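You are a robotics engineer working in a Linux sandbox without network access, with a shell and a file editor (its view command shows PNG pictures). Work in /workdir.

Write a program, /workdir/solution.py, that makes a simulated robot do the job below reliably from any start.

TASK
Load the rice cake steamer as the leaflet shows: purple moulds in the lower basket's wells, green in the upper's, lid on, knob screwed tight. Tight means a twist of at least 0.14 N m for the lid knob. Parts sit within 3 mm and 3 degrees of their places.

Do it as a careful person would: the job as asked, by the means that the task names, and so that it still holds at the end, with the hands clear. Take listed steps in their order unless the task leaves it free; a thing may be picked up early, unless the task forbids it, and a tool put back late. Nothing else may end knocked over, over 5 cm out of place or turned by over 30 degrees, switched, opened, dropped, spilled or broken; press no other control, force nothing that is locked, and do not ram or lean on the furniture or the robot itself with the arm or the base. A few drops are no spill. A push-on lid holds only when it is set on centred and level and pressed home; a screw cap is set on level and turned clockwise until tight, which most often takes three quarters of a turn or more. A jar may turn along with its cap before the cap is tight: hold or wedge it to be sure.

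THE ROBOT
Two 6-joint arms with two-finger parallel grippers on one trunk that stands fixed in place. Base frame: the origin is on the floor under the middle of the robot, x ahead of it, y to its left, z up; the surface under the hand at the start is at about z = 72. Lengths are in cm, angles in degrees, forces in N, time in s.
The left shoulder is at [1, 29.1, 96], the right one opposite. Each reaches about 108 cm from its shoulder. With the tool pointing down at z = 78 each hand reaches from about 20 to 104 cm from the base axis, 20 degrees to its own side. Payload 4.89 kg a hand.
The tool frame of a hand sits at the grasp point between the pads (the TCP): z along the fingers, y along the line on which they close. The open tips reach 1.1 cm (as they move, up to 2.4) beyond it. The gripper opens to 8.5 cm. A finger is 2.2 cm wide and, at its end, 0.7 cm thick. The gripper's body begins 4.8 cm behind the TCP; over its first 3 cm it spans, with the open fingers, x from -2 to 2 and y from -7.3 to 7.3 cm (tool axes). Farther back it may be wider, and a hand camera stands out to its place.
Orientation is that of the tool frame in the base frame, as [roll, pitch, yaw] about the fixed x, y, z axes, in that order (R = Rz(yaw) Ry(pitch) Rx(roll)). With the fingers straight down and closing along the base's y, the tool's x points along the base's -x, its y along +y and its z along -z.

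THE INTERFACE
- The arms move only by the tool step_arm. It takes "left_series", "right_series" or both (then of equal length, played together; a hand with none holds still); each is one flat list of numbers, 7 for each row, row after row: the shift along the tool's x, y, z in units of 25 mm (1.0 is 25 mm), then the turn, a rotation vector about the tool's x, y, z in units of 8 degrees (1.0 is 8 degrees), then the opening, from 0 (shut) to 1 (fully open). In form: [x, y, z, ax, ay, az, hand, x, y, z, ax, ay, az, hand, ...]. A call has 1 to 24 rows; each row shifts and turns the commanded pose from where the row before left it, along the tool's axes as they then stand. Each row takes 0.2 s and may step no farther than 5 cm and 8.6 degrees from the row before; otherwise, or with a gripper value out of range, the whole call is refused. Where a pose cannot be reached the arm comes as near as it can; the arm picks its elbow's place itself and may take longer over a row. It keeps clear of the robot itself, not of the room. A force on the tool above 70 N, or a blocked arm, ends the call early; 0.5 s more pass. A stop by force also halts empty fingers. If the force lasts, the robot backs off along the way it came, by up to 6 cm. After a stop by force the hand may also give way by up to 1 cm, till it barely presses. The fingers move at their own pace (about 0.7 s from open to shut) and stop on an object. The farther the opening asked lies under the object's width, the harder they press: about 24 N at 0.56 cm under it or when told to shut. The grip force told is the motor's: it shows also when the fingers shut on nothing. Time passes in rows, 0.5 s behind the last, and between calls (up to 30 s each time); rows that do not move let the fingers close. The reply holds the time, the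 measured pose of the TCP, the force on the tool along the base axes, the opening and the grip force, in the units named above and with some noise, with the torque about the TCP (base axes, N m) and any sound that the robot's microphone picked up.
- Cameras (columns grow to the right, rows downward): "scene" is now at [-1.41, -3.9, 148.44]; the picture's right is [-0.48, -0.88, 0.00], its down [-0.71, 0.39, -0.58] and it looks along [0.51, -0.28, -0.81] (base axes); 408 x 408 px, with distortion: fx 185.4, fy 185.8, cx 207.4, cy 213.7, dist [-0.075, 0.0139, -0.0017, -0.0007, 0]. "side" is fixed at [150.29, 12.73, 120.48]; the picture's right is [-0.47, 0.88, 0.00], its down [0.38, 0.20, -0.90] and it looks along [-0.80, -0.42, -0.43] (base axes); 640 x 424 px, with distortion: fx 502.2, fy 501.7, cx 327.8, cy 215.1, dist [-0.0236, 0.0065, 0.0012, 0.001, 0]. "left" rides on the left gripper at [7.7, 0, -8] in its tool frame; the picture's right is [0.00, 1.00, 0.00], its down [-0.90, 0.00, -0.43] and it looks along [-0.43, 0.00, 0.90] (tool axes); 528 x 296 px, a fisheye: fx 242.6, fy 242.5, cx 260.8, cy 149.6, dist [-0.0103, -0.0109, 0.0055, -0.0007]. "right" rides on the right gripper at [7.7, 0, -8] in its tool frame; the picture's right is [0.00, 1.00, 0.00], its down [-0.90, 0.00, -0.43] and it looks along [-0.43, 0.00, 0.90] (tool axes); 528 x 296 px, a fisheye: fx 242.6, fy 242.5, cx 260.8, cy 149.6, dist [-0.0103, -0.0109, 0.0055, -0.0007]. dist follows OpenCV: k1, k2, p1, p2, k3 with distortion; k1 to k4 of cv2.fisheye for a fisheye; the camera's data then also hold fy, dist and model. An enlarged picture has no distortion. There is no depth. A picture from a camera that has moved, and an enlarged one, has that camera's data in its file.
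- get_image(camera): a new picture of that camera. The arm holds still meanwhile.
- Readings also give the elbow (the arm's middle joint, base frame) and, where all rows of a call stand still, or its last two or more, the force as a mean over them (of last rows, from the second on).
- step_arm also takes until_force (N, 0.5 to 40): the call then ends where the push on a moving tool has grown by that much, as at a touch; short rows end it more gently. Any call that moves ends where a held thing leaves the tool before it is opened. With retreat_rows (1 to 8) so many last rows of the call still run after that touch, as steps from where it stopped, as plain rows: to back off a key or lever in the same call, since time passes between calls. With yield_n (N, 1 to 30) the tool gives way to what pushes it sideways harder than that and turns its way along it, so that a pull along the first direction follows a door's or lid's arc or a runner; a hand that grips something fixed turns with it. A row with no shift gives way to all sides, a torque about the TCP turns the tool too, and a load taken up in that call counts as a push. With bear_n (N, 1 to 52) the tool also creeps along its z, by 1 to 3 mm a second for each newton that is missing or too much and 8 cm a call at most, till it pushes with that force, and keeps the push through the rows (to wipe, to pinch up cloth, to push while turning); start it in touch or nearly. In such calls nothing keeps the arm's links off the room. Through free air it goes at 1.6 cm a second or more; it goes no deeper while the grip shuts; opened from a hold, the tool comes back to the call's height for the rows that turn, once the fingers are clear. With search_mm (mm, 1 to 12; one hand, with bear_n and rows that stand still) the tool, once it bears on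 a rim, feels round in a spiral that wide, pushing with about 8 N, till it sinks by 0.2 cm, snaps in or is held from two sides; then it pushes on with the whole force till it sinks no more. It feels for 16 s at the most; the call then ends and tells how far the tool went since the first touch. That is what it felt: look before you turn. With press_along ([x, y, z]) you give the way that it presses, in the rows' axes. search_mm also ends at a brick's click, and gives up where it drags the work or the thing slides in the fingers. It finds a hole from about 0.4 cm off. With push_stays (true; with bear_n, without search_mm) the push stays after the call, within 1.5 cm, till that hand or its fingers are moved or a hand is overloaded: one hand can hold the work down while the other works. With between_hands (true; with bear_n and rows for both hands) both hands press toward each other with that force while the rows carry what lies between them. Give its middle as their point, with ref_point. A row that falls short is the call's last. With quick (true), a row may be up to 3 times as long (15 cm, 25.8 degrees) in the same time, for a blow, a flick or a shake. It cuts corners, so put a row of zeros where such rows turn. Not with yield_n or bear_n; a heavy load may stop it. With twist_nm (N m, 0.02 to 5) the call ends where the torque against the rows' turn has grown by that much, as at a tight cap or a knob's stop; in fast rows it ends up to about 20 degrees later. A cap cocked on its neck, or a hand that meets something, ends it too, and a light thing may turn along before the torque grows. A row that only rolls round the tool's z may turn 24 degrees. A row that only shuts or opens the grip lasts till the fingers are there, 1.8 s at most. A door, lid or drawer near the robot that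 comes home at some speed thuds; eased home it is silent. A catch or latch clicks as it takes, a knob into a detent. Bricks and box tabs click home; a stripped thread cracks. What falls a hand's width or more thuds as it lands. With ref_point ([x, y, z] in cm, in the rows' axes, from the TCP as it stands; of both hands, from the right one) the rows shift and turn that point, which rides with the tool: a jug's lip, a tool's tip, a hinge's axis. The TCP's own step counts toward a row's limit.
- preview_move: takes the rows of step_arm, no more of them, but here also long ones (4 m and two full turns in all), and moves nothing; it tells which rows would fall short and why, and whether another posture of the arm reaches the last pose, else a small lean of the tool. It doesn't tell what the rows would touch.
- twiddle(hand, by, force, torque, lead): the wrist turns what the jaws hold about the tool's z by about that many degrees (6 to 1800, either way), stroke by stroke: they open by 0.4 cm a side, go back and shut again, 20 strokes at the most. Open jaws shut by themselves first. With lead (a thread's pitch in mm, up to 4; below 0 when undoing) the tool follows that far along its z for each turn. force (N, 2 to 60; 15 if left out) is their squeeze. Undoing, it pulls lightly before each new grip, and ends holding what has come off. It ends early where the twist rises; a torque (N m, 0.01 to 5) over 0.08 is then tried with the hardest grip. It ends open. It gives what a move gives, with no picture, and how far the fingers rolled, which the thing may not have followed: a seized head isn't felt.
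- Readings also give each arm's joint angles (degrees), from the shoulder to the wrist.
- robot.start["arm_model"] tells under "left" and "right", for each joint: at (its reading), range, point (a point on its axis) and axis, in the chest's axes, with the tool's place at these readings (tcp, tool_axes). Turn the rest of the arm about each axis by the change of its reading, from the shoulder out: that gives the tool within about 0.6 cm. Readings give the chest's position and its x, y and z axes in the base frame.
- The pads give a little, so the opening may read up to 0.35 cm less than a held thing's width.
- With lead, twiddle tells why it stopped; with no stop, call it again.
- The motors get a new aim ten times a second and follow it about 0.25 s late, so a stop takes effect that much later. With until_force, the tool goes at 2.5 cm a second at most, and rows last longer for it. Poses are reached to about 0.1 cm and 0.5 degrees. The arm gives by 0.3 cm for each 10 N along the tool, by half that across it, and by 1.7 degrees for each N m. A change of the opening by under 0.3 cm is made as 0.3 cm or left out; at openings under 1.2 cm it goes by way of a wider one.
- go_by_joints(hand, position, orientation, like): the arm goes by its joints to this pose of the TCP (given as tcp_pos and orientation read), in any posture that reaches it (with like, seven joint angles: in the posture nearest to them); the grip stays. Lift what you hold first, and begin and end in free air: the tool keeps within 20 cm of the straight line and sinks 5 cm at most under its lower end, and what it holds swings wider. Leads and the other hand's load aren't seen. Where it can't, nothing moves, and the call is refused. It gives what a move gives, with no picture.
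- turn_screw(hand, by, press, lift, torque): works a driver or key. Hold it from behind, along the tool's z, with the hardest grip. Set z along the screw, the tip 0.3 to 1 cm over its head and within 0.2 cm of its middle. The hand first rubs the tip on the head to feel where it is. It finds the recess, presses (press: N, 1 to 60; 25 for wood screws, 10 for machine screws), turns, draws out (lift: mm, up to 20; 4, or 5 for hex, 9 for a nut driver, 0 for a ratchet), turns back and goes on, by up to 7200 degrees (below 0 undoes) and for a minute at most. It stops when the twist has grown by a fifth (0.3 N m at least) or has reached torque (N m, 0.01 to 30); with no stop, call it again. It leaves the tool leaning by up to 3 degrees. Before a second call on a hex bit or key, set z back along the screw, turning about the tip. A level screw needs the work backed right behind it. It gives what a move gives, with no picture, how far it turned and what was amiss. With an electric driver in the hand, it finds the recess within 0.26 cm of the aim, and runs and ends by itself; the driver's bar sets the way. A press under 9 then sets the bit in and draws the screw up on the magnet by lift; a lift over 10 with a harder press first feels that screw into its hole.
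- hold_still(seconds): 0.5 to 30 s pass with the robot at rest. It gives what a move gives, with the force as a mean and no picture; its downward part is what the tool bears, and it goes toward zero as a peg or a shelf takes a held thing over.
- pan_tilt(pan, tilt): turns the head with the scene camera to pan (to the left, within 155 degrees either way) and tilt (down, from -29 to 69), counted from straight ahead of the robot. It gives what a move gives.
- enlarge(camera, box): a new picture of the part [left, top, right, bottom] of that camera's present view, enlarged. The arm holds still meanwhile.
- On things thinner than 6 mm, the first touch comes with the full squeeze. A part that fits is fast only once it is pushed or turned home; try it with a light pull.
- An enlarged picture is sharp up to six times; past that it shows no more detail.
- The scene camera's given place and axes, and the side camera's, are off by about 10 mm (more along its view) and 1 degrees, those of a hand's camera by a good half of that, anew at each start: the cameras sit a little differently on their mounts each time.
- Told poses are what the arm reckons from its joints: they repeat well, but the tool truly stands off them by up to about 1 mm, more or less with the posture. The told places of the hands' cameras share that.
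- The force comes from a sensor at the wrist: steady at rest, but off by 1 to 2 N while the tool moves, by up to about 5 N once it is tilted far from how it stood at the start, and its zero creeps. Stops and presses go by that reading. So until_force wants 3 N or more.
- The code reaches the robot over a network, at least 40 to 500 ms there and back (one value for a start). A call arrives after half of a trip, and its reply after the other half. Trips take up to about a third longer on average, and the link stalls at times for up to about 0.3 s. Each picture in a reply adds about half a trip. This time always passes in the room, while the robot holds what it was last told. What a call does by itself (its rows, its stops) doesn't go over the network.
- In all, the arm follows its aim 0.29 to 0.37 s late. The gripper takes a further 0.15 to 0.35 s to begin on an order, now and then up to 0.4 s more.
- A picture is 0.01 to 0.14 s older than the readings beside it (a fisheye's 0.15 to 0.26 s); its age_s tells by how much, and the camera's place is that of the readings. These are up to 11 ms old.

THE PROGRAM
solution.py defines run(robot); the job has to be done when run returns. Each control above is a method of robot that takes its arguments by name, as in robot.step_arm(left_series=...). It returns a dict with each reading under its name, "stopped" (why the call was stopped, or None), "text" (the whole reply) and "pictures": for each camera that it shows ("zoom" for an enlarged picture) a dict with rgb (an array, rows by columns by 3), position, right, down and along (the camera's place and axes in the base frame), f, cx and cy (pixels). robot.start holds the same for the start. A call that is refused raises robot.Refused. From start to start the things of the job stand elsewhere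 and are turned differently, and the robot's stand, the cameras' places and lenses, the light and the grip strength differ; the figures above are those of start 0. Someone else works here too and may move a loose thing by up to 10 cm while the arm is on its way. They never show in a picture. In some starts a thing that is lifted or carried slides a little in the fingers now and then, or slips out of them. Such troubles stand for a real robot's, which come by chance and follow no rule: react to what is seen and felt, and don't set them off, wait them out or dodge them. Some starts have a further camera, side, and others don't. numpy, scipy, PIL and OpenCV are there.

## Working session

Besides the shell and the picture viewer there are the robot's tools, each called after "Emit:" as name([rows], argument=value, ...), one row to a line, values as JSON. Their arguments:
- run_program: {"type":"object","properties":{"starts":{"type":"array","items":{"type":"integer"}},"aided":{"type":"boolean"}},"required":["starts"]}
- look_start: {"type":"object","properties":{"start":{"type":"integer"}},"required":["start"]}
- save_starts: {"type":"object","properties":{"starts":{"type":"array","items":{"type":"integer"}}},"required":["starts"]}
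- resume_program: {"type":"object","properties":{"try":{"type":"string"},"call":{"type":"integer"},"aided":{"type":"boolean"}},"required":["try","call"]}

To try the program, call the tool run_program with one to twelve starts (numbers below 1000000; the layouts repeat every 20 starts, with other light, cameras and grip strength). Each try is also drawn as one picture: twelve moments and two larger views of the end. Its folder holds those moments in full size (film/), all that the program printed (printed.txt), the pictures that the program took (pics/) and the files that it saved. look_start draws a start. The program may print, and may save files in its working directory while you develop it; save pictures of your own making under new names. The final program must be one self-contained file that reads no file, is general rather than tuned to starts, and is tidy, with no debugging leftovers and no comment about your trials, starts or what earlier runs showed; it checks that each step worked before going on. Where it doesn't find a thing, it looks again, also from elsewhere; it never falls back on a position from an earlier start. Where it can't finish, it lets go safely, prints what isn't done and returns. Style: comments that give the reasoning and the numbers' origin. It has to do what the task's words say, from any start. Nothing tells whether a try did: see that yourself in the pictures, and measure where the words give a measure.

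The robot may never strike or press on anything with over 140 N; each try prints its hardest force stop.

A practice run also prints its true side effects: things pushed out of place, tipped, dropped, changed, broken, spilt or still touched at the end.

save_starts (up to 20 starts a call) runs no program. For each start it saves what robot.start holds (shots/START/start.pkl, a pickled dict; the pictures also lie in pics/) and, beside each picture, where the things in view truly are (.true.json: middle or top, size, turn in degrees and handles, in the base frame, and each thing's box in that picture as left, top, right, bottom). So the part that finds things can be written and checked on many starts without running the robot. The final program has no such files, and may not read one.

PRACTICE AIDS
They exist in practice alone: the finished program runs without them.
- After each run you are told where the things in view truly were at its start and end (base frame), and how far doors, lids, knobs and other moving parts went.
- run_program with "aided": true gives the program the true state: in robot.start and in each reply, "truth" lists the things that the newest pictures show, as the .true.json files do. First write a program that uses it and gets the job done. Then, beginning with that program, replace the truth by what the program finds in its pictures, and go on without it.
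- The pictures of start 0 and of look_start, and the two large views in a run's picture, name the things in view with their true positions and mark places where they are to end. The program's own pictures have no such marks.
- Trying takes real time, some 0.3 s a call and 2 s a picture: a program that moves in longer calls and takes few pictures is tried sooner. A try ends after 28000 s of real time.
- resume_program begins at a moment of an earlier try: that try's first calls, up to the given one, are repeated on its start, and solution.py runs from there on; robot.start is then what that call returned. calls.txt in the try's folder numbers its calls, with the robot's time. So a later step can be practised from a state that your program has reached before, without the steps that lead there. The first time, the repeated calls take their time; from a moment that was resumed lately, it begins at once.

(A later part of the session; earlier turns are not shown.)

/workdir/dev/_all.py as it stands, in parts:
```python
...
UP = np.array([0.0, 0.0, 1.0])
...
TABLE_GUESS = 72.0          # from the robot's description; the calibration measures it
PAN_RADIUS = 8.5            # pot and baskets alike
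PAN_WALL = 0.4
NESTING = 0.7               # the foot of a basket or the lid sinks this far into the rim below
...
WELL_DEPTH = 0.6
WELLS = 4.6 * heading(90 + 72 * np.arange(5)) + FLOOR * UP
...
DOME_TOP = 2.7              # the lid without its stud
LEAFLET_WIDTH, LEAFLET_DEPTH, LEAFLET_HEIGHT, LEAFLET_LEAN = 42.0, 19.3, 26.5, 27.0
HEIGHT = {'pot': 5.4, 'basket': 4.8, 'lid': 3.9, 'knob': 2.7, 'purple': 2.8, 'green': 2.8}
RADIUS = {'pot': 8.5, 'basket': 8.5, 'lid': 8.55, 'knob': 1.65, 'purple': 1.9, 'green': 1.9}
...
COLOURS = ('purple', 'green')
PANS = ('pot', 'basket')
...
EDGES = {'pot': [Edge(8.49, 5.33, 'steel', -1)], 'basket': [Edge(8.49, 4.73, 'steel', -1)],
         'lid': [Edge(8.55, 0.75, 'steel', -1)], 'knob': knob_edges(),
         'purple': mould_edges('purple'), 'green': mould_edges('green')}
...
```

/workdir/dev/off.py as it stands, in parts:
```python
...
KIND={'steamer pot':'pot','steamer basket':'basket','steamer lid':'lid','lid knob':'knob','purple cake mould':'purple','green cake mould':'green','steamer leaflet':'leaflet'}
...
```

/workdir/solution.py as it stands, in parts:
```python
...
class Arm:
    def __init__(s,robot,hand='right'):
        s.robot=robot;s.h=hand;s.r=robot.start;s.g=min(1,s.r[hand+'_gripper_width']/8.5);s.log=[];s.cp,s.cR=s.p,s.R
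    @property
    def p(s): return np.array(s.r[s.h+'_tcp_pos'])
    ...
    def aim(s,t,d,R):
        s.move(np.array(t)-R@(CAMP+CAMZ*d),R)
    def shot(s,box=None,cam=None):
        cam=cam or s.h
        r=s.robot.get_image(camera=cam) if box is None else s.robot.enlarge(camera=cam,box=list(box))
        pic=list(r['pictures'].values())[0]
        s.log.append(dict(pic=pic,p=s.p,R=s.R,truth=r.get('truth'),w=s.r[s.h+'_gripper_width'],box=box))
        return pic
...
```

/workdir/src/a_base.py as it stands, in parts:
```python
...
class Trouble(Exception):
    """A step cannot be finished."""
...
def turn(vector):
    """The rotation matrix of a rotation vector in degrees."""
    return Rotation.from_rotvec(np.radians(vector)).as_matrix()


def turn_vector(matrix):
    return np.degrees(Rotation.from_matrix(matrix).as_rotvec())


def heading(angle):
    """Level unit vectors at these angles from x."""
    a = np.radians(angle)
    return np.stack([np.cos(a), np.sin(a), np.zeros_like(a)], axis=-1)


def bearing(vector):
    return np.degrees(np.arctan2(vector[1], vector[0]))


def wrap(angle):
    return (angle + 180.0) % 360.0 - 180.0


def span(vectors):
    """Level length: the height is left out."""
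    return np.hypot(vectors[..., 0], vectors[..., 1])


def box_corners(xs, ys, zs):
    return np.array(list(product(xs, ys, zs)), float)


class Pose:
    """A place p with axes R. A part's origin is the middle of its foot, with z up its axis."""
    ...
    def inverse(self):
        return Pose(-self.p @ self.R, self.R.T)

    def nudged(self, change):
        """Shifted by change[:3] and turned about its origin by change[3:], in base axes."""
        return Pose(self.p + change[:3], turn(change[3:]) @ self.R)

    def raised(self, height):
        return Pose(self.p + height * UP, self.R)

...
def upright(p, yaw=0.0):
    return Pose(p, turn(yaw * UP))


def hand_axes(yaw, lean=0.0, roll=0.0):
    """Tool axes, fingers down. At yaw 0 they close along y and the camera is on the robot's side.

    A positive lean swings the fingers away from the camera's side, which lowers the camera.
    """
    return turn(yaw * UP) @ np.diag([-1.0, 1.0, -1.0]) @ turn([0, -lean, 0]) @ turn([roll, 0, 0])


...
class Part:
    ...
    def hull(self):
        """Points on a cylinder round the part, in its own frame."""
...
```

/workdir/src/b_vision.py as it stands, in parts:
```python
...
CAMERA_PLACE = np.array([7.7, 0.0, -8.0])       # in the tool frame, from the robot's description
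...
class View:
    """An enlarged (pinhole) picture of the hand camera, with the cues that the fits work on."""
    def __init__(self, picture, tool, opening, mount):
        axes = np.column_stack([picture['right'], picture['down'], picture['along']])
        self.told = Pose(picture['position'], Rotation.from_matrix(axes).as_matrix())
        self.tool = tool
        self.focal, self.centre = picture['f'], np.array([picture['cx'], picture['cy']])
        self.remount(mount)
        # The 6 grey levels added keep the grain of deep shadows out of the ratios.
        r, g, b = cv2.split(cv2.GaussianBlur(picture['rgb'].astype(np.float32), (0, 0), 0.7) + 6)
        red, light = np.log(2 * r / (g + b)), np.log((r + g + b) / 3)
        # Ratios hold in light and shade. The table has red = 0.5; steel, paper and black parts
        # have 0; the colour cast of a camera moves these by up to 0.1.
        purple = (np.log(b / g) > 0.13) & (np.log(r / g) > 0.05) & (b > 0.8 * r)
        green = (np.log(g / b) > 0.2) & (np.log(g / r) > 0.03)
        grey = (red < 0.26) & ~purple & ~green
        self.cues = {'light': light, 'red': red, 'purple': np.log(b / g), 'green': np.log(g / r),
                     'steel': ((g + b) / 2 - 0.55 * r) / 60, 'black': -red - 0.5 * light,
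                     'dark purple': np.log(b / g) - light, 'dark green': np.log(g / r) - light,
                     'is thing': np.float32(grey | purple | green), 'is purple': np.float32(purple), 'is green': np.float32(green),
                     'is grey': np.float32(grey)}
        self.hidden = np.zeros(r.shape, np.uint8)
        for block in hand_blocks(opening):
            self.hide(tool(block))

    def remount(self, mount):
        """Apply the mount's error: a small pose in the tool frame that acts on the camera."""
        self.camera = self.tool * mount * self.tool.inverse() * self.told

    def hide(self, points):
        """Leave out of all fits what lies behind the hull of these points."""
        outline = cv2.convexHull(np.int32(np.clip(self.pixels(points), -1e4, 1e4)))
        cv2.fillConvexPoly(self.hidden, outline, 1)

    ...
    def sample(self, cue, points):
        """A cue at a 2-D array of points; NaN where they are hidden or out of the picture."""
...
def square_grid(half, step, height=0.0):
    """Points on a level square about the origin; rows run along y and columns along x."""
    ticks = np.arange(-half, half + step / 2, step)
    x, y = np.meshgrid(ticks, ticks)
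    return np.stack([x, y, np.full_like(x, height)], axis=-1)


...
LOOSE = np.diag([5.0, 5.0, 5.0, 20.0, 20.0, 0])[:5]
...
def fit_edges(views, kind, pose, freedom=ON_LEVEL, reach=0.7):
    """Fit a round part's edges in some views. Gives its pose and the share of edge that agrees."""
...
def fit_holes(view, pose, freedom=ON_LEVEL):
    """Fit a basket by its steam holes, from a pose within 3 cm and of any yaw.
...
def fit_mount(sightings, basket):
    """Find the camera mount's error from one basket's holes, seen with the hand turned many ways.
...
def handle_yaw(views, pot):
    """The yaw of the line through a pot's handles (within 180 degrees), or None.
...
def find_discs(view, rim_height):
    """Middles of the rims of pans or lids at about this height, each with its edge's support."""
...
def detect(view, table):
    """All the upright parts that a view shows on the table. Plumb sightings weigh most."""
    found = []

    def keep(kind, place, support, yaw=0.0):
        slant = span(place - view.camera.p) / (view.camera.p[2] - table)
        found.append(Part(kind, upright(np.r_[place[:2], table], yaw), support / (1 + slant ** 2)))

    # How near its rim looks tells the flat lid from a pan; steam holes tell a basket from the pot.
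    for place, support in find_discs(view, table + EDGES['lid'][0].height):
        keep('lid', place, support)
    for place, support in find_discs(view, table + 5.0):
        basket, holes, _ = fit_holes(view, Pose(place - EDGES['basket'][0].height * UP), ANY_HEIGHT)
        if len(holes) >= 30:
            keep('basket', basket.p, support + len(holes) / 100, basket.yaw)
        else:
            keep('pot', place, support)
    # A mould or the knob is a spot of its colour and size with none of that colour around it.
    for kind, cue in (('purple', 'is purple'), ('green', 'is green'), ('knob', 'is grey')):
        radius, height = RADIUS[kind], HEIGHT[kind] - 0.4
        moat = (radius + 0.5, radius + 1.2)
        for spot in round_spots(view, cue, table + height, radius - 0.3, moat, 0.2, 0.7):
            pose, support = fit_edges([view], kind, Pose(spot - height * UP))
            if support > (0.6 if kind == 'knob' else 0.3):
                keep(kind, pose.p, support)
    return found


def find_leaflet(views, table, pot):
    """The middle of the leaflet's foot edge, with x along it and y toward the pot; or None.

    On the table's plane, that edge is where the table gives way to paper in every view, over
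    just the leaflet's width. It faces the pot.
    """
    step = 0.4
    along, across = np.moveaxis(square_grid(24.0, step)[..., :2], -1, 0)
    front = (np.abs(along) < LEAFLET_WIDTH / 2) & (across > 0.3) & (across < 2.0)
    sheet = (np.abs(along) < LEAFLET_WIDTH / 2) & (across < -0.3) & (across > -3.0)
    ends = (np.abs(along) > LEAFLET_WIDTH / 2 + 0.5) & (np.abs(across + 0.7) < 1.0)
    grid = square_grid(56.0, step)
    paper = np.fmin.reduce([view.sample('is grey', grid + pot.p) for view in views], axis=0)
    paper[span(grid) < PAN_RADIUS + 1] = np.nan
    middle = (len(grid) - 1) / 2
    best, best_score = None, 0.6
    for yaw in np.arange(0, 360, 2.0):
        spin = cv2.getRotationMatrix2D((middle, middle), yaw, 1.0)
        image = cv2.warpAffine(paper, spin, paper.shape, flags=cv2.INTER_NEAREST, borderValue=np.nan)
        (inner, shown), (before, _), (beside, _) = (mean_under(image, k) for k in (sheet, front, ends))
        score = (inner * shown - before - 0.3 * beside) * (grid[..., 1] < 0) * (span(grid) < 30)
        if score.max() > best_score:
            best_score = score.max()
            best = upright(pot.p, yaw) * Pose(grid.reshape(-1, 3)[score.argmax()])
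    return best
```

```bash
cd /workdir/src; cat > c_arm.py <<'E'


# ---------------------------------------------------------------------------------------------
# The arm. Its measures come from robot.start["arm_model"].

ARM_BASE = np.array([6.0, -42.0, 96.0])     # on the first axis, at the shoulder's height
UPPER_ARM, FOREARM, SIDE_OFFSET, WRIST, HAND_LENGTH = 42.5, 39.2, 13.4, 10.0, 24.2
FULL_OPENING = 8.5
FINGERTIP = 2.4                             # the nearly shut fingers reach this far past the TCP


def posture(tool):
    """Elbow, first and second wrist centres and the last joint's angle; None if out of reach.

    The arm stays in the posture that it starts in: elbow up, wrist hanging. Three degrees of
    each joint's range are kept in hand, and more where the elbow is nearly straight.
    """
    along = tool.R[:, 2]
    wrist = tool.p - HAND_LENGTH * along
    out = wrist - ARM_BASE
    if span(out) < SIDE_OFFSET + 2:
        return None
    swing = bearing(out) - np.degrees(np.arcsin(SIDE_OFFSET / span(out)))
    ahead, left = heading(swing), heading(swing + 90)
    link = np.cross(along, left)
    link /= np.linalg.norm(link)
    knuckle = wrist - WRIST * link - SIDE_OFFSET * left
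    forward, up = (knuckle - ARM_BASE) @ ahead, knuckle[2] - ARM_BASE[2]
    cosine = (forward ** 2 + up ** 2 - UPPER_ARM ** 2 - FOREARM ** 2) / (2 * UPPER_ARM * FOREARM)
    bend = np.arccos(np.clip(cosine, -1, 1))
    roll = np.degrees(np.arctan2(np.cross(-link, tool.R[:, 0]) @ along, -link @ tool.R[:, 0]))
    if not 12 < np.degrees(bend) < 161 or abs(roll) > 171:
        return None
    lift = np.arctan2(forward, up) - np.arctan2(FOREARM * np.sin(bend), UPPER_ARM + FOREARM * cosine)
    elbow = ARM_BASE + UPPER_ARM * (np.sin(lift) * ahead + np.cos(lift) * UP)
    return elbow, knuckle, wrist, left


def balls(points, radius):
    return np.insert(np.reshape(points, (-1, 3)).astype(float), 3, radius, axis=1)


def hand_balls(opening):
    """Balls (x, y, z, radius) that fill the fingers, the gripper and the camera; tool frame."""
    y = opening / 2
    finger = np.vstack([
        balls(box_corners((-0.8, 0, 0.8), (y + 0.35,), (2.05, 1.45, 0.85)), 0.37),
        balls(box_corners((-0.55, 0.55), (y + 0.7,), (0.0, -0.9)), 0.72),
        balls(box_corners((-0.7, 0.7), (y + 1.3,), (-2.3,)), 1.2),
        balls(box_corners((-0.7, 0.7), (0.6 * y + 2.7,), (-4.3, -6.3)), 1.7)])
    body = [(0, 0, -9.0, 4.2), (0, 0, -14.0, 4.8), (0, 0, -19.0, 4.8), (4.5, 0, -11.0, 2.8),
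            (*CAMERA_PLACE - UP, 3.0)]
    return np.vstack([finger, finger * (1, -1, 1, 1), body])


def link_balls(elbow, knuckle, wrist, left):
    """Balls along the forearm and the wrist's housings, 1 cm too large; base frame."""
    return np.vstack([balls(np.linspace(elbow, knuckle, 7), 5.2),
                      balls([knuckle + k * left for k in (-1.0, 4.0, 9.0, SIDE_OFFSET)], 5.2),
                      balls(np.linspace(knuckle + SIDE_OFFSET * left, wrist, 3), 5.2)])


def between(start, goal, step, spin_axis=UP, long_way=False, turn_step=8.0):
    """Poses from start (left out) to goal, at most `step` and `turn_step` apart.

    The turn is split into a spin about an axis of the tool frame and the least swing of that
    axis, so that a held part whose own axis it is stays level.
    """
    before, after = start.R @ spin_axis, goal.R @ spin_axis
    normal = np.cross(before, after)
    sine = np.linalg.norm(normal)
    swing = normal / max(sine, 1e-9) * np.degrees(np.arctan2(sine, before @ after))
    spin = turn_vector(start.R.T @ turn(-swing) @ goal.R) @ spin_axis
    if long_way:
        spin -= np.copysign(360.0, spin)
    count = int(np.ceil(max(np.linalg.norm(goal.p - start.p) / step,
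                            np.hypot(spin, np.linalg.norm(swing)) / turn_step, 1)))
    return [Pose(start.p + t * (goal.p - start.p), turn(t * swing) @ start.R @ turn(t * spin * spin_axis))
            for t in np.arange(1, count + 1) / count]


class Arm:
    """Moves one hand through poses of the base frame."""

    def __init__(self, robot, side):
        self.robot, self.side, self.reading = robot, side, robot.start
        self.aim = self.pose            # rows are relative, so the commanded pose is tracked here
        self.opening = min(self.read('gripper_width'), FULL_OPENING)

    def read(self, name):
        return np.array(self.reading[f'{self.side}_{name}'], float)

    @property
    def pose(self):
        axes = Rotation.from_euler('xyz', self.read('orientation'), degrees=True).as_matrix()
        return Pose(self.read('tcp_pos'), axes)

    def play(self, poses, **options):
        """One row for each pose. Gives the reason if the robot stopped early, else None."""
        for first in range(0, len(poses), 24):
            series = []
            for pose in poses[first:first + 24]:
                row = self.aim.inverse() * pose
                series += [*(row.p / 2.5), *(turn_vector(row.R) / 8), self.opening / FULL_OPENING]
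                self.aim = pose
            self.reading = self.robot.step_arm(**{self.side + '_series': [float(v) for v in series]},
                                               **options)
            if self.reading['stopped']:
                self.aim = self.pose
                return self.reading['stopped']
        return None

    def move(self, poses, **options):
        """Play poses in free air, and come to rest so that a picture will be sharp."""
        stopped = self.play(poses + poses[-1:], **options)
        # The robot reaches its aim to 0.1 cm and 0.5 degrees. Following the readings only in
        # part averages that out of the tracked aim; a larger gap means that it fell short.
        pose = self.pose
        shift, rotation = pose.p - self.aim.p, turn_vector(pose.R @ self.aim.R.T)
        short = np.linalg.norm(shift) > 0.6 or np.linalg.norm(rotation) > 2.5
        self.aim = pose if short else self.aim.nudged(np.r_[0.5 * shift, 0.25 * rotation])
        return stopped or ('it fell short of its aim' if short else None)

    def straight(self, goal, step=2.0, **options):
        return self.move(between(self.aim, goal, step), **options)

    def feel_down(self, goal, step=0.15, force=4.0):
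        """Creep to a pose straight below, till a touch. Gives how far above it the touch came."""
        if not self.play(between(self.aim, goal, step), until_force=force):
            return None
        # The command stays on the rows' line, at the height that the tool got to.
        self.aim = goal.raised(self.pose.p[2] - goal.p[2])
        return self.pose.p[2] - goal.p[2]

    def grip(self, opening):
        """Set the fingers and wait for them. Gives the width that they end at."""
        self.opening = opening
        self.play([self.aim])
        return float(self.read('gripper_width'))


# ---------------------------------------------------------------------------------------------
# What stands where, and the ways between

class Room:
    def __init__(self):
        self.table = TABLE_GUESS
        self.leaflet = None
        self.loose = []         # parts on the table
        self.stack = []         # the pot and what has been built on it, moulds included

    def note(self, part):
        """Enter a sighting. Of two that overlap the better one holds, unless the part has moved."""
        for other in list(self.loose):
            gap = span(other.pose.p - part.pose.p)
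            if gap < 0.8 * (RADIUS[other.kind] + RADIUS[part.kind]):
                moved = other.kind == part.kind and gap > 1.5
                if other.weight >= part.weight and not moved:
                    return
                self.loose.remove(other)
        self.loose.append(part)

    def solids(self, skip=()):
        parts = [part for part in self.loose + self.stack if part not in skip]
        return np.vstack([part.solids() for part in parts] + [np.zeros((0, 6))])

    def clearance(self, shape, solids):
        """The least gap between some balls and the solids, the leaflet and the wall behind it."""
        points, radii = shape[:, :3], shape[:, 3]
        distance = span(points[:, None, :2] - solids[:, :2])
        sideways = np.maximum(solids[:, 2] - distance, distance - solids[:, 3])
        upward = np.maximum(solids[:, 4] - points[:, 2:], points[:, 2:] - solids[:, 5])
        gaps = np.hypot(np.maximum(sideways, 0), np.maximum(upward, 0)).min(axis=1, initial=99.0)
        gaps = np.minimum(gaps, points[:, 2] - self.table + 0.7)
        if self.leaflet is not None:
            x, y, z = self.leaflet.inverse()(points).T
            lean = np.radians(LEAFLET_LEAN)
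            # The leaflet is a wedge; its place is known to about 1 cm.
            wedge = np.max([np.abs(x) - LEAFLET_WIDTH / 2, z - LEAFLET_HEIGHT,
                            y * np.cos(lean) + z * np.sin(lean)], axis=0) - 1.0
            gaps = np.min([gaps, wedge, y + LEAFLET_DEPTH + 2.0], axis=0)
        return (gaps - radii).min()

    def room_for(self, tool, hand, solids):
        """The clearance of the whole arm with a hand of these balls; -1 if it is out of reach."""
        joints = posture(tool)
        if joints is None:
            return -1.0
        shape = np.column_stack([tool(hand[:, :3]), hand[:, 3]])
        return self.clearance(np.vstack([shape, link_balls(*joints)]), solids)

    def route(self, start, goal, hand, spin_axis, step):
        """Poses up, across and down from start to goal, on the lowest way that is free."""
        solids = self.solids()
        # The ends may lie closer to things than the 1.5 cm that are wanted on the way.
        ends = [self.room_for(pose, hand, solids) for pose in (start, goal)]
        wanted = min(1.5, min(ends) - 0.1) if min(ends) > 0.1 else 0.5
        lowest = max(start.p[2], goal.p[2])
        hub = np.r_[(start.p[:2] + goal.p[:2] + 2 * HUB[:2]) / 4, 0]
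        for detour, rise, long_way in product((False, True), (0, 2, 4, 7, 10, 14, 19), (False, True)):
            first, last = (pose.raised(lowest + rise - pose.p[2]) for pose in (start, goal))
            # At full stretch the hand cannot rise on the spot: it then climbs on the way.
            first, last = (next((end.raised(dz) for dz in np.arange(top.p[2] - end.p[2], 0, -1.0)
                                 if posture(end.raised(dz))), end)
                           for end, top in ((start, first), (goal, last)))
            across = between(first, last, step / (1 + detour), spin_axis, long_way)
            if detour:
                t = np.arange(1, len(across) + 1) / len(across)
                bulge = hub + (lowest + rise) * UP - (first.p + last.p) / 2
                across = [Pose(pose.p + np.sin(np.pi * k) * bulge, pose.R) for pose, k in zip(across, t)]
                if np.linalg.norm(np.diff([first.p] + [pose.p for pose in across], axis=0), axis=1).max() > 4.9:
                    continue
            if all(self.room_for(pose, hand, solids) > wanted for pose in across[:-1]):
                up = between(start, first, step) + [first] if first.p[2] > start.p[2] + 0.1 else []
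                down = [last] + between(last, goal, step) if last.p[2] > goal.p[2] + 0.1 else []
                return up + across + down
        raise Trouble('no free way for the arm')


HUB = ARM_BASE + (55.0, 22.0, 0.0)      # detours bend toward the middle of the arm's reach
E
cat > d_job.py <<'E'


# ---------------------------------------------------------------------------------------------
# The job

WIDE = [113, 0, 409, 296]       # the largest square of the hand camera's picture: 80 degrees
TRIES = 5

# opening before the grip, opening asked for the grip, width when held, opening to let go
Jaws = namedtuple('Jaws', 'open shut held release')
MOULD_JAWS = Jaws(5.0, 3.2, 3.8, 4.6)       # 0.6 cm under its width is a firm grip, about 20 N
JAWS = {'basket': Jaws(2.6, 0.0, 0.4, 2.0), 'lid': Jaws(2.0, 0.0, 0.58, 2.0),
        'knob': Jaws(4.6, 0.0, 3.23, 4.4), 'purple': MOULD_JAWS, 'green': MOULD_JAWS}


class Mishap(Trouble):
    """A part has slipped, moved or failed to seat: worth another look and another try."""


def grips(part):
    """Ways to hold an upright part, as (cost, tool pose in the part's frame)."""
    if part.kind == 'basket':
        # Pinch the wall 0.5 cm under the rim, clear of the handles, with the camera on either side.
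        for angle in (a for a in range(0, 360, 10) if 35 < a % 180 < 145):
            for side in (90, -90):
                place = (PAN_RADIUS - PAN_WALL / 2) * heading(angle) + (HEIGHT['basket'] - 0.5) * UP
                yield 0.0, Pose(place, hand_axes(angle + side))
        return
    # The lid may lie beyond the reach of a plumb hand, and small parts too near the arm's base.
    leans = range(0, -56, -4) if part.kind == 'lid' else (0, 6, -6, 12, -12, 18, -18)
    for lean, yaw in product(leans, range(0, 360, 10 if part.kind == 'lid' else 15)):
        axes = hand_axes(yaw, lean)
        if part.kind == 'lid':
            # Only the stud can be gripped: the fingers' lowest corner goes down to its root.
            place = DOME_TOP * UP - axes @ (1.1 * np.sign(lean), 0, FINGERTIP)
        else:
            # Pads 1.25 cm down a mould's side hold its rim well and clear the wells' rings.
            # On the knob they cover the head and stay above the shank.
            place = HEIGHT[part.kind] * UP - axes[:, 2] * (0.95 if part.kind == 'knob' else 1.15)
        yield abs(lean) / 6, Pose(place, axes)


def hover_height(part):
    """From here above its grip, the camera sees a part past the fingers and nearly plumb."""
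    return 5.0 if part.kind == 'lid' else 8.0


class Job:
    def __init__(self, robot):
        self.robot = robot
        self.arm = Arm(robot, 'right')
        self.room = Room()
        self.mount = Pose()
        self.held = None            # the part in the hand; its pose is then in the tool frame
        self.todo = ['the lower basket', 'the purple moulds', 'the upper basket',
                     'the green moulds', 'the lid', 'the knob']

    # -- moving and looking ---------------------------------------------------------------------

    def hand(self, opening=None):
        """Balls for the hand and what it holds."""
        if self.held is None:
            return hand_balls(self.arm.opening if opening is None else opening)
        return np.vstack([hand_balls(JAWS[self.held.kind].held),
                          balls(self.held.pose(self.held.hull()), 0.3)])

    def check(self, stopped=None):
        """After a move: is the part still in the hand, and did the arm get there?"""
        if self.held and abs(self.arm.read('gripper_width') - JAWS[self.held.kind].held) > 0.3:
            raise Mishap(f'the {self.held} slipped from the fingers')
        if stopped:
            raise Mishap(f'the arm stopped: {stopped}')

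    def travel(self, goal):
        axis, step = (self.held.pose.R[:, 2], 3.0) if self.held else (UP, 4.5)
        self.check(self.arm.move(self.room.route(self.arm.aim, goal, self.hand(), axis, step)))

    def look(self, points=None):
        """A picture: the widest, or one enlarged round some points."""
        box = WIDE
        if points is not None:
            lens = self.robot.start['pictures']['right']
            axes = np.column_stack([lens['right'], lens['down'], lens['along']])
            camera = self.arm.pose * Arm(self.robot, 'right').pose.inverse() * Pose(lens['position'], axes)
            q = camera.inverse()(points)
            # In the fisheye, the distance from the middle grows with the angle.
            uv = q[:, :2] * (lens['f'] * np.arctan2(span(q), q[:, 2]) / span(q))[:, None]
            uv += (lens['cx'], lens['cy'])
            size = int(np.clip(np.ptp(uv, axis=0).max() + 30, 100, 296))
            corner = np.clip((uv.min(axis=0) + uv.max(axis=0) - size) / 2, 0, (528 - size, 296 - size))
            box = [int(v) for v in (*corner, *(corner + size))]
        picture = self.robot.enlarge(camera='right', box=box)['pictures']['zoom']
        return View(picture, self.arm.pose, float(self.arm.read('gripper_width')), self.mount)

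    def turning_cost(self, tool):
        return np.linalg.norm(turn_vector(tool.R @ self.arm.aim.R.T)) / 180

    def look_down_on(self, point, height=22.0, avoid=()):
        """Bring the camera about plumb over a point, with the hand and its load out of the way."""
        hand, solids = self.hand(), self.room.solids()
        choices = []
        for yaw, lean, aside in product(range(0, 360, 30), (0, -20, 20, -40), (0, 7, -7)):
            if self.held:       # keep it level
                axes = turn(yaw * UP) @ self.held.pose.R.T
                if lean:
                    continue
            else:
                axes = hand_axes(yaw, lean)
            # The line of sight runs 15 degrees off the tool's axis, well before the fingers.
            tool = Pose(point - axes @ (CAMERA_PLACE + (-0.27 * height, aside, height)), axes)
            cost = self.turning_cost(tool) + abs(lean) / 20 + abs(aside) / 7
            if self.held and self.held.kind == 'basket':
                cost = self.turning_cost(tool) + 3 * (aside * self.held.pose.p[1] >= 0)
            cost += sum(3 for other in avoid if other.R[:, 0] @ axes[:, 0] > 0.3)
            choices.append((cost, tool))
        for _, tool in sorted(choices, key=lambda choice: choice[0]):
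            if self.room.room_for(tool, hand, solids) > 1.5:
                self.travel(tool)
                return self.look()
        raise Trouble('no place to look from')

    def update_room(self, view):
        """Strike out loose parts where a view shows bare table, and enter the ones it shows."""
        room = self.room
        for part in list(room.loose):
            middle = square_grid(0.6 * RADIUS[part.kind], 0.3, 0.8 * HEIGHT[part.kind]) + part.pose.p
            shown = view.sample('is thing', middle)
            if np.isfinite(shown).mean() > 0.8 and np.nanmean(shown) < 0.4:
                room.loose.remove(part)
        for part in room.stack:
            view.hide(part.pose(part.hull()))
        for part in detect(view, room.table):
            if self.plausible(part):
                room.note(part)

    def plausible(self, part):
        """Not a print on the leaflet, a second pot, or a handle taken for the knob."""
        room = self.room
        if room.leaflet is not None:
            x, y, _ = room.leaflet.inverse()(part.pose.p)
            if y < -LEAFLET_DEPTH or (y < 0 and abs(x) < LEAFLET_WIDTH / 2):
                return False
        pans = [other for other in room.loose + room.stack if other.kind in PANS]
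        handles = [pan.pose((x, 0, 0)) for pan in pans for x in (-9.4, 9.4)]
        if part.kind == 'knob' and any(span(handle - part.pose.p) < 2.6 for handle in handles):
            return False
        return not any(part.kind == 'pot' or span(other.pose.p - part.pose.p) < PAN_RADIUS
                       for other in room.stack)

    # -- getting to know the place --------------------------------------------------------------

    def park_left_arm(self):
        """The right arm reaches everything, so the left one only makes room."""
        left = Arm(self.robot, 'left')
        high = Pose(np.r_[left.aim.p[:2], max(left.aim.p[2], SURVEY_HEIGHT)], left.aim.R)
        left.move(between(left.aim, high, 4.5) + between(high, Pose((45, 32, high.p[2]), high.R), 4.5))

    def sweep(self, offset=0.0):
        """Pictures along the right arm's side of the table, from near to far."""
        views = []
        self.arm.opening = FULL_OPENING
        for x in (38, 54, 70, 84):
            self.travel(Pose((x, -28 + offset, SURVEY_HEIGHT), hand_axes(0)))
            views.append(self.look())
        return views

    def calibrate(self, basket):
        """Measure the camera's mount and the table's height on a basket's steam holes.

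        Turning about the plumb line shows the mount's sideways error; leaning shows the rest.
        """
        toward = bearing(basket.pose.p - ARM_BASE) - 15
        for _ in range(3):
            sightings = []
            for yaw, lean in ((0, 0), (90, 0), (150, -25), (30, 15), (-70, -25), (-150, 0)):
                axes = hand_axes(toward + yaw, lean)
                places = (Pose(basket.pose.p - axes @ (CAMERA_PLACE + (-0.3 * d, 0, d)), axes) for d in (22, 27, 33))
                hand, solids = self.hand(), self.room.solids()
                tool = next((p for p in places if self.room.room_for(p, hand, solids) > 2.0), None)
                if tool is None:
                    continue
                self.travel(tool)
                view = self.look()
                self.update_room(view)
                basket = self.nearest('basket', basket.pose.p) or basket
                pose, holes, pixels = fit_holes(view, basket.pose, LOOSE)
                if len(holes) > 60:
                    sightings.append((view, holes, pixels))
                    seen = pose
            if len(sightings) >= 4:
                mount, pose, misfit = fit_mount(sightings, seen)
                if misfit < 0.12:       # else the basket was moved meanwhile
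                    self.mount, self.room.table = mount, pose.p[2]
                    return [view for view, _, _ in sightings]
            toward += 25
        raise Trouble('the hand camera could not be calibrated')

    def nearest(self, kind, point):
        parts = [part for part in self.room.loose if part.kind == kind]
        return min(parts, key=lambda part: span(part.pose.p - point), default=None)

    def survey(self):
        room, views = self.room, []
        for offset in (0, 9, -7):       # further sweeps only if something is not found
            for view in self.sweep(offset):
                views.append(view)
                self.update_room(view)
            pot = max((part for part in room.loose if part.kind == 'pot'),
                      key=lambda part: part.weight, default=None)
            room.leaflet = pot and find_leaflet(views[-4:], pot.pose)
            if room.leaflet and self.nearest('basket', HUB):
                break
        else:
            raise Trouble('the pot, a basket or the leaflet was not found')
        views += self.calibrate(self.nearest('basket', HUB))
        room.loose = []
        for view in views:
            view.remount(self.mount)
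            self.update_room(view)
        room.leaflet = find_leaflet(views, Pose(np.r_[pot.pose.p[:2], room.table])) or room.leaflet
        pot = self.nearest('pot', pot.pose.p) or pot
        room.loose = [part for part in room.loose if part.kind != 'pot']
        room.stack = [pot]

    def top(self):
        """The topmost of pot, baskets and lid."""
        return [part for part in self.room.stack if RADIUS[part.kind] > 8][-1]

    def refit(self, view, part):
        """A large part's pose in a view, from a guess within 2 cm; None if it is not there."""
        if part.kind == 'basket':
            pose, holes, _ = fit_holes(view, part.pose)
            return pose if len(holes) >= 30 else None
        pose, support = fit_edges([view], part.kind, part.pose, reach=1.5)
        if support < 0.7:
            return None
        if part.kind == 'pot':
            yaw = handle_yaw([view], pose)
            if yaw is None:
                return None
            # Of the handle line's two senses, the one whose odd well (+y) faces the leaflet.
            behind = self.room.leaflet.p - pose.p
            pose = upright(pose.p, yaw + 180 * (heading(yaw + 90) @ behind < 0))
        return pose

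    def shift_stack(self, pose):
        """The top part is seen at this pose; what lies under and in it has moved along."""
        change = pose * self.top().pose.inverse()
        for part in self.room.stack:
            part.pose = change * part.pose

    def locate_stack(self):
        """Look at the stack from above; if it has been moved, from higher up and other sides."""
        top, tried = self.top(), []
        rim = EDGES[top.kind][0].height * UP
        for height in (22, 22, 32, 32, 26):
            view = self.look_down_on(top.pose(rim), height, tried)
            if self.held:
                view.hide((view.tool * self.held.pose)(self.held.hull()))
            pose = self.refit(view, top)
            if pose and height < 30:
                self.shift_stack(pose)
                return view
            tried.append(view.tool)
            discs = [place for place, _ in find_discs(view, top.pose(rim)[2])
                     if span(place - top.pose.p) < 13]
            if discs:
                place = min(discs, key=lambda place: span(place - top.pose.p))
                self.shift_stack(Pose(np.r_[place[:2], top.pose.p[2]], top.pose.R))
        raise Trouble('the pot was not found again')

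    def find(self, kind):
        """A loose part of this kind, the farthest first; the table is searched if none is known."""
        for offset in (0, 9, -7, None):
            parts = [part for part in self.room.loose if part.kind == kind]
            if parts:
                return max(parts, key=lambda part: span(part.pose.p - ARM_BASE))
            if offset is not None:
                for view in self.sweep(offset):
                    self.update_room(view)
        raise Trouble(f'no {Part(kind, None)} was found')

    # -- taking and setting down ----------------------------------------------------------------

    def choose_grip(self, part, seat=None):
        """The grip with most room and least lean. With a seat, it has to suit that too."""
        jaws, room = JAWS[part.kind], self.room
        hand, solids = hand_balls(jaws.open), room.solids(skip=[part])
        best, best_score = None, -np.inf
        for cost, grip in sorted(grips(part), key=lambda choice: choice[0]):
            if 1.5 - cost < best_score:
                break
            tools = [pose * grip for pose in (part.pose, seat) if pose]
            gap = min(room.room_for(tool.raised(dz), hand, solids)
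                      for tool in tools for dz in (0, hover_height(part)))
            score = min(gap, 1.5) - cost - 0.3 * self.turning_cost(tools[0])
            if gap > 0.15 and score > best_score:
                best, best_score = grip, score
        if best is None:
            raise Trouble(f'there is no room to grip the {part}')
        return best

    def pick(self, part, seat=None):
        arm, jaws = self.arm, JAWS[part.kind]
        arm.opening = jaws.open
        grip = self.choose_grip(part, seat)
        self.travel((part.pose * grip).raised(hover_height(part)))
        view = self.look(part.pose(part.hull()) if part.kind == 'basket' else None)
        if RADIUS[part.kind] > 8:
            pose = self.refit(view, part)
        else:
            pose, support = fit_edges([view], part.kind, part.pose)
            pose = pose if support > 0.55 else None
        if pose is None:
            self.room.loose.remove(part)
            self.update_room(self.look_down_on(part.pose.p, 32))
            raise Mishap(f'the {part} is not where it was')
        part.pose, part.weight = pose, 9.0
        self.update_room(view)
        tool = pose * grip
        if self.room.room_for(tool, hand_balls(jaws.open), self.room.solids(skip=[part])) < 0.1:
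            raise Mishap(f'something has come close to the {part}')
        self.check(arm.straight(tool.raised(hover_height(part) / 2 if part.kind != 'lid' else 2.0)))
        if part.kind == 'lid':
            # The stud is short: find the dome by touch, then give the pads 1.5 mm to close over it.
            touch = arm.feel_down(tool.raised(-0.6), 0.2)
            if touch is None or touch > 1.1:
                raise Mishap('the lid was not felt where it was seen')
            arm.play([arm.aim.raised(0.2)] * 2)
        elif arm.feel_down(tool, 0.5, 6.0) is not None:
            raise Mishap(f'the fingers met something above the {part}')
        if abs(arm.grip(jaws.shut) - jaws.held) > 0.25:
            raise Mishap(f'the fingers missed the {part}')
        self.room.loose.remove(part)
        # Closing fingers draw a round part into their middle.
        in_hand = arm.pose.inverse() * pose
        in_hand.p[1] = grip.inverse().p[1]
        self.held = Part(part.kind, in_hand)
        self.check(arm.straight(arm.aim.raised(hover_height(part) - 2), 1.5))

    def measure_held(self, view):
        """Correct the held part's pose in the hand, where it may have slid. True if it was seen."""
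        held, tool = self.held, view.tool
        guess = tool * held.pose
        if held.kind == 'basket':
            pose, holes, _ = fit_holes(view, guess, LOOSE)
            seen = len(holes) >= 30
        else:
            # Between the pads it can slide along them and swing about the line where they hold it.
            x, y, z = tool.R.T
            lever = np.cross(y, guess.p - guess(HEIGHT[held.kind] * UP)) * np.radians(1)
            freedom = np.array([np.r_[0.3 * x, 0, 0, 0], np.r_[0.05 * y, 0, 0, 0],
                                np.r_[0.3 * z, 0, 0, 0], 2.0 * np.r_[lever, y]])
            pose, support = fit_edges([view], held.kind, guess, freedom, 0.5)
            seen = support > 0.45
        if seen:
            held.pose = tool.inverse() * pose
        return seen

    def let_go(self):
        self.arm.grip(JAWS[self.held.kind].release)
        self.held = None

    def back_off(self, height):
        """Straight up, as far as the arm reaches."""
        arm = self.arm
        rise = next((dz for dz in np.arange(height, 0, -1.0) if posture(arm.aim.raised(dz))), 0.0)
        return arm.straight(arm.aim.raised(rise))

    def spin_for(self, seat, hover):
        """The seat of a round part, turned so that the hand has most room there."""
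        hand, solids = hand_balls(JAWS[self.held.kind].release), self.room.solids()
        grip = self.held.pose.inverse()

        def score(pose):
            gap = min(self.room.room_for((pose * grip).raised(dz), hand, solids) for dz in (0, hover))
            return min(gap, 1.0) - 0.2 * self.turning_cost(pose * grip) - 9 * (gap < 0)

        return max((upright(seat.p, yaw) for yaw in range(0, 360, 10)), key=score)

    def lower_into(self, seat, gap):
        """Lower the held part into a seat that it enters `gap` above home. True if it sits."""
        arm = self.arm
        tool = seat * self.held.pose.inverse()
        self.check(arm.straight(tool.raised(gap + 0.7), 1.5))
        touch = arm.feel_down(tool.raised(-0.6))
        self.check()
        # On a rim or a well's ring it would stop 0.5 cm higher or more.
        return touch is not None and touch - 0.6 < 0.3

    # -- the steps ------------------------------------------------------------------------------

    def persist(self, step, *arguments):
        """Try a step till it works. After a mishap, clear the hand and take stock."""
        for _ in range(TRIES):
            try:
                return step(*arguments)
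            except Mishap as mishap:
                print('Trying again:', mishap)
                self.recover()
        raise Trouble('it went wrong too often')

    def recover(self):
        if self.held:
            raise Trouble('held')
        self.back_off(8.0)

    def cover_seat(self):
        top = self.top()
        return top.pose.raised(HEIGHT[top.kind] - NESTING)

    def add_cover(self, kind):
        """Set a basket or the lid on the stack."""
        self.locate_stack()
        part = self.find(kind)
        self.pick(part, self.cover_seat() if kind == 'basket' else None)
        for attempt in range(3):
            if attempt:
                self.check(self.back_off(3.0))
                self.locate_stack()
            seat = self.cover_seat()
            if kind == 'lid':
                seat = self.spin_for(seat, 4.0)
            self.travel((seat * self.held.pose.inverse()).raised(NESTING + 2.5))
            self.measure_held(self.look((self.arm.pose * self.held.pose)(self.held.hull())))
            if self.lower_into(seat, NESTING):
                break
        else:
            raise Mishap(f'the {part} does not sit')
        self.let_go()
        self.room.stack.append(Part(kind, seat))
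        self.back_off(6.0)
        view = self.look_down_on(seat(HEIGHT[kind] * UP), 20)
        pose = self.refit(view, self.top())
        if pose is None or span(pose.p - seat.p) > 0.25:
            raise Trouble('off')
        self.top().pose = pose

    def add_mould(self, colour, well):
        self.pick(self.find(colour))
        basket = self.top()
        for attempt in range(3):
            if attempt:
                self.check(self.back_off(5.0))
            seat = self.spin_for(Pose(basket.pose(well)), 6.0)
            self.travel((seat * self.held.pose.inverse()).raised(HEIGHT['basket'] + 1.5))
            view = self.look()
            self.measure_held(view)
            pose = self.refit(view, basket)
            if pose is None or span(pose.p - basket.pose.p) > 1.0:
                self.locate_stack()
                continue
            self.shift_stack(pose)
            seat = Pose(basket.pose(well), seat.R)
            if self.lower_into(seat, WELL_DEPTH):
                break
        else:
            raise Mishap(f'the {self.held} does not sit')
        self.let_go()
        self.room.stack.append(Part(colour, seat))
        self.back_off(7.0)

    def fill(self, colour):
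        for well in WELLS:
            self.persist(self.add_mould, colour, well)
        view = self.locate_stack()

    def add_knob(self):
        arm = self.arm
        self.locate_stack()
        self.pick(self.find('knob'))
        stud = self.top().pose(HEIGHT['lid'] * UP)
        start = bearing(stud - ARM_BASE) - 12 + 140
        self.travel(Pose(stud + 5.2 * UP, hand_axes(start)))
        self.measure_held(self.look((arm.pose * self.held.pose)(self.held.hull())))
        foot = arm.aim.R @ self.held.pose.p
        tool = Pose(stud - foot, arm.aim.R)
        self.check(arm.straight(tool.raised(0.5), 1.0))
        touch = arm.feel_down(tool.raised(-1.0))
        print('knob touch', touch, self.held.pose.p, self.held.pose.tilt)
        self.held = None
        for stroke in range(9):
            zero = arm.read('torque')[2]
            centre = np.r_[stud[:2], arm.aim.p[2]]
            poses = [Pose(centre) * upright((0, 0, 0), -a) * Pose(-centre) * arm.aim for a in np.arange(1, 21) * 14]
            stopped = arm.play(poses, bear_n=8, twist_nm=0.1)
            print('stroke', stroke, stopped and stopped[:40], arm.pose.p - stud, arm.read('torque'), arm.read('force'))
            arm.aim = Pose(np.r_[arm.aim.p[:2], arm.pose.p[2]], arm.aim.R)
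            if stopped:
                break
            arm.grip(4.4)
            goal = Pose(stud + 2.65 * UP, hand_axes(start))
            arm.move(between(arm.aim, goal, 1.0, long_way=True, turn_step=8))
            arm.grip(0)
        for k in range(12):
            poses = [arm.aim * Pose((0, 0, 0), turn(4 * UP))] * 3
            arm.play(poses, bear_n=10)
            print('tight', arm.pose.p - stud, arm.read('torque'), arm.read('force'), arm.read('gripper_width'))
            if abs(arm.read('torque')[2]) > 0.24:
                break
        arm.grip(4.6)
        arm.aim = arm.pose
        self.back_off(12.0)

    def do(self):
        self.park_left_arm()
        self.survey()
        for colour in COLOURS:
            self.persist(self.add_cover, 'basket')
            self.todo.pop(0)
            self.fill(colour)
            self.todo.pop(0)
        self.persist(self.add_cover, 'lid')
        self.todo.pop(0)
        self.persist(self.add_knob)
        self.todo.pop(0)


SURVEY_HEIGHT = 108.0       # the hand passes 7 cm over the leaflet, the tallest thing here


def run(robot):
    job = Job(robot)
    try:
        job.do()
        print('The steamer is loaded and closed.')
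    except (Trouble, robot.Refused) as trouble:
        print(f'Stopped: {trouble}. Not done: {", ".join(job.todo)}.')
E
sed -i 's/def find_leaflet(views, table, pot)/def find_leaflet(views, pot)/' b_vision.py
cat > z_debug.py <<'E'


# ==== development only ====
import pickle, traceback, sys
np.set_printoptions(precision=2, suppress=True, linewidth=170)
_KIND = {'steamer pot': 'pot', 'steamer basket': 'basket', 'steamer lid': 'lid', 'lid knob': 'knob', 'purple cake mould': 'purple', 'green cake mould': 'green'}
_LOG, _NOTES, _S = [], [], {'truth': None, 'n': 0, 't': 0}
def _note(*a): _NOTES.append(f"[{_S['n']} t{_S['t']:.0f}] " + ' '.join(str(x) for x in a))
class _Spy:
    def __init__(s, robot): s._r = robot; s.start = robot.start; s.Refused = robot.Refused
    def __getattr__(s, name):
        f = getattr(s._r, name)
        def g(**k):
            r = f(**k); _S['n'] += 1; _S['t'] = r.get('t', _S['t'])
            if name == 'enlarge': _S['truth'] = r.get('truth'); _S['pic'] = r['pictures']['zoom']
            extra = [l for l in r['text'].split('\n') if ('sound' in l.lower() or 'hear' in l.lower())]
            if r.get('stopped') and 'until_force' not in k or extra: _note('STOP', r.get('stopped'), extra, r.get('right_tcp_pos'), r.get('right_gripper_width'))
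            return r
        return g
def _err(kind, pose):
    T = [t for t in _S['truth'] or [] if _KIND.get(t['name']) == kind]
    if not T: return ''
    c = pose(HEIGHT[kind] / 2 * UP); t = min(T, key=lambda t: np.linalg.norm(t['centre'] - c))
    return f"err {c - t['centre']} tilt {pose.tilt:.1f}/{t['tilt']}" + (f" yaw {wrap(pose.yaw - t['yaw']):.1f}" if kind in PANS else '')
def _wrap(name, after):
    f = getattr(Job, name)
    def g(self, *a, **k):
        r = f(self, *a, **k); after(self, r, *a); return r
    setattr(Job, name, g)
def _look(self, v, *a):
    st = [f.name for f in traceback.extract_stack() if f.name not in ('g', '_look')]
    _LOG.append(dict(n=_S['n'], pic={k: x for k, x in _S['pic'].items() if k != 'rgb'}, p=v.tool.p, R=v.tool.R, w=float(self.arm.read('gripper_width')), truth=_S['truth'], tag='/'.join(st[-3:-1]),
        mount=(self.mount.p, self.mount.R), table=self.room.table, held=self.held and (self.held.kind, self.held.pose.p, self.held.pose.R),
        parts=[(q.kind, q.pose.p, q.pose.R, q in self.room.stack) for q in self.room.loose + self.room.stack]))
_wrap('look', _look)
_wrap('refit', lambda s, r, v, p: _note('refit', p.kind, r and _err(p.kind, r)))
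_wrap('measure_held', lambda s, r, v: _note('held', s.held.kind, r, s.held.pose.p, round(180 - s.held.pose.tilt, 1), _err(s.held.kind, v.tool * s.held.pose)))
_wrap('pick', lambda s, r, p, *a: _note('picked', p.kind, p.pose.p, _err(p.kind, p.pose), s.held.pose.p, round(180 - s.held.pose.tilt, 1), s.arm.read('gripper_width')))
_wrap('lower_into', lambda s, r, seat, gap: _note('lowered', r, (s.arm.pose * s.held.pose).p - seat.p, s.arm.read('force')))
_wrap('survey', lambda s, r: _note('survey', s.mount.p, turn_vector(s.mount.R), round(s.room.table, 2), sorted(p.kind[:2] for p in s.room.loose), s.room.leaflet.p))
_print = print
def print(*a): _note('PRINT', *a); _print(*a) if not str(a[0]).startswith(('stroke', 'tight', 'knob')) else None
_run = run
def run(robot):
    try: _run(_Spy(robot))
    except Exception: _note(traceback.format_exc()); _print(traceback.format_exc()[-600:])
    finally:
        pickle.dump(_LOG, open('log.pkl', 'wb')); open('notes.txt', 'w').write('\n'.join(_NOTES) + '\n')
E
cat > ../dev/build.sh <<'E'
#!/bin/bash
# build.sh [final]
cd /workdir/src
if [ "$1" = final ]; then cat [a-y]_*.py > ../solution.py; else cat [a-z]_*.py > ../solution.py; fi
python3 -c "import ast;ast.parse(open('/workdir/solution.py').read())" && wc -l ../solution.py
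E
chmod +x ../dev/build.sh; ../dev/build.sh; cd ../dev; cat > t5.py <<'E'
from off import *
import json
for s in range(20):
    T={}
    for f in glob.glob(f'../shots/{s}/pics/*.true.json'):
        for t in json.load(open(f))['things']: T[(t['name'],tuple(t['centre']))]=t
    class R: start=pickle.load(open(f'../shots/{s}/start.pkl','rb'))
    J=Job(R);room=J.room
    for t in T.values():
        k=KIND.get(t['name']);p=upright(np.r_[t['centre'][:2],72],t['yaw'])
        if k=='leaflet': room.leaflet=upright(p.p+[0,9.5,0],0)
        elif k=='pot': room.stack=[Part(k,p)]
        elif k: room.loose.append(Part(k,p))
    out=[];t0=time.time()
    for part in room.loose:
        try:
            g=J.choose_grip(part,J.cover_seat() if part.kind=='basket' else None)
            gap=room.room_for(part.pose*g,hand_balls(JAWS[part.kind].open),room.solids([part]))
            if g.tilt<179 or gap<1: out.append((part.kind,part.pose.p[:2].tolist(),round(180-g.tilt),round(float(gap),1)))
        except Trouble as e: out.append((str(e),part.pose.p))
    print(s,len(room.loose),out,round(time.time()-t0,1))
E
python3 t5.py
```

```text
1343 ../solution.py
0 14 [('lid', [107.1, -18.5], 32, 3.5)] 0.3
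1 14 [('purple', [94.4, -12.8], 6, 2.2), ('green', [30.3, -38.1], 6, 1.6), ('green', [30.1, -31.0], 6, 1.5), ('lid', [109.2, -20.0], 40, 3.5)] 0.3
2 14 [('purple', [96.2, -11.1], 12, 2.1), ('lid', [109.2, -17.6], 44, 3.5)] 0.3
3 14 [('green', [30.7, -33.1], 6, 2.2), ('lid', [108.7, -17.7], 40, 3.5)] 0.3
4 14 [('green', [30.7, -32.2], 6, 2.2), ('lid', [107.2, -19.7], 32, 3.5)] 0.3
5 14 [('lid', [107.3, -18.1], 36, 3.5), ('knob', [31.3, -39.3], 6, 1.9)] 0.3
6 14 [('purple', [95.2, -15.7], 6, 2.2), ('lid', [108.9, -18.6], 40, 3.5)] 0.3
7 14 [('green', [30.5, -42.1], 6, 2.2), ('lid', [105.6, -18.5], 28, 3.5), ('knob', [29.9, -34.4], 6, 1.9)] 0.3
8 14 [('purple', [93.7, -14.9], 6, 2.2), ('green', [26.4, -32.4], 12, 2.1), ('lid', [107.2, -19.7], 32, 3.5)] 0.3
9 14 [('lid', [107.6, -13.4], 40, 3.5), ('knob', [31.0, -34.0], 6, 1.9)] 0.3
10 14 [('purple', [93.1, -12.6], 6, 2.2), ('lid', [107.2, -19.7], 32, 3.5), ('knob', [30.8, -45.2], 6, 1.9)] 0.3
11 14 [('lid', [105.7, -19.2], 28, 3.5)] 0.3
12 14 [('lid', [105.8, -19.3], 28, 3.5)] 0.3
13 14 [('lid', [106.2, -19.3], 32, 3.5), ('knob', [31.6, -40.0], 6, 1.9)] 0.3
14 14 [('lid', [107.0, -19.1], 32, 3.5)] 0.3
15 14 [('lid', [107.6, -15.2], 40, 2.4), ('knob', [31.4, -36.5], 6, 1.9)] 0.3
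16 14 [('purple', [93.6, -13.0], 6, 2.2), ('green', [30.1, -32.1], 6, 2.2), ('lid', [107.2, -19.7], 32, 3.5)] 0.3
17 14 [('purple', [91.9, -9.9], 6, 1.8), ('green', [29.2, -39.8], 12, 1.9), ('lid', [107.2, -19.7], 32, 3.5), ('knob', [30.7, -32.6], 6, 1.9)] 0.3
18 14 [('purple', [91.9, -8.5], 6, 2.2), ('lid', [106.5, -13.7], 36, 3.5)] 0.3
19 14 [('lid', [108.5, -20.0], 36, 3.5), ('knob', [27.7, -30.0], 6, 1.9)] 0.3
```

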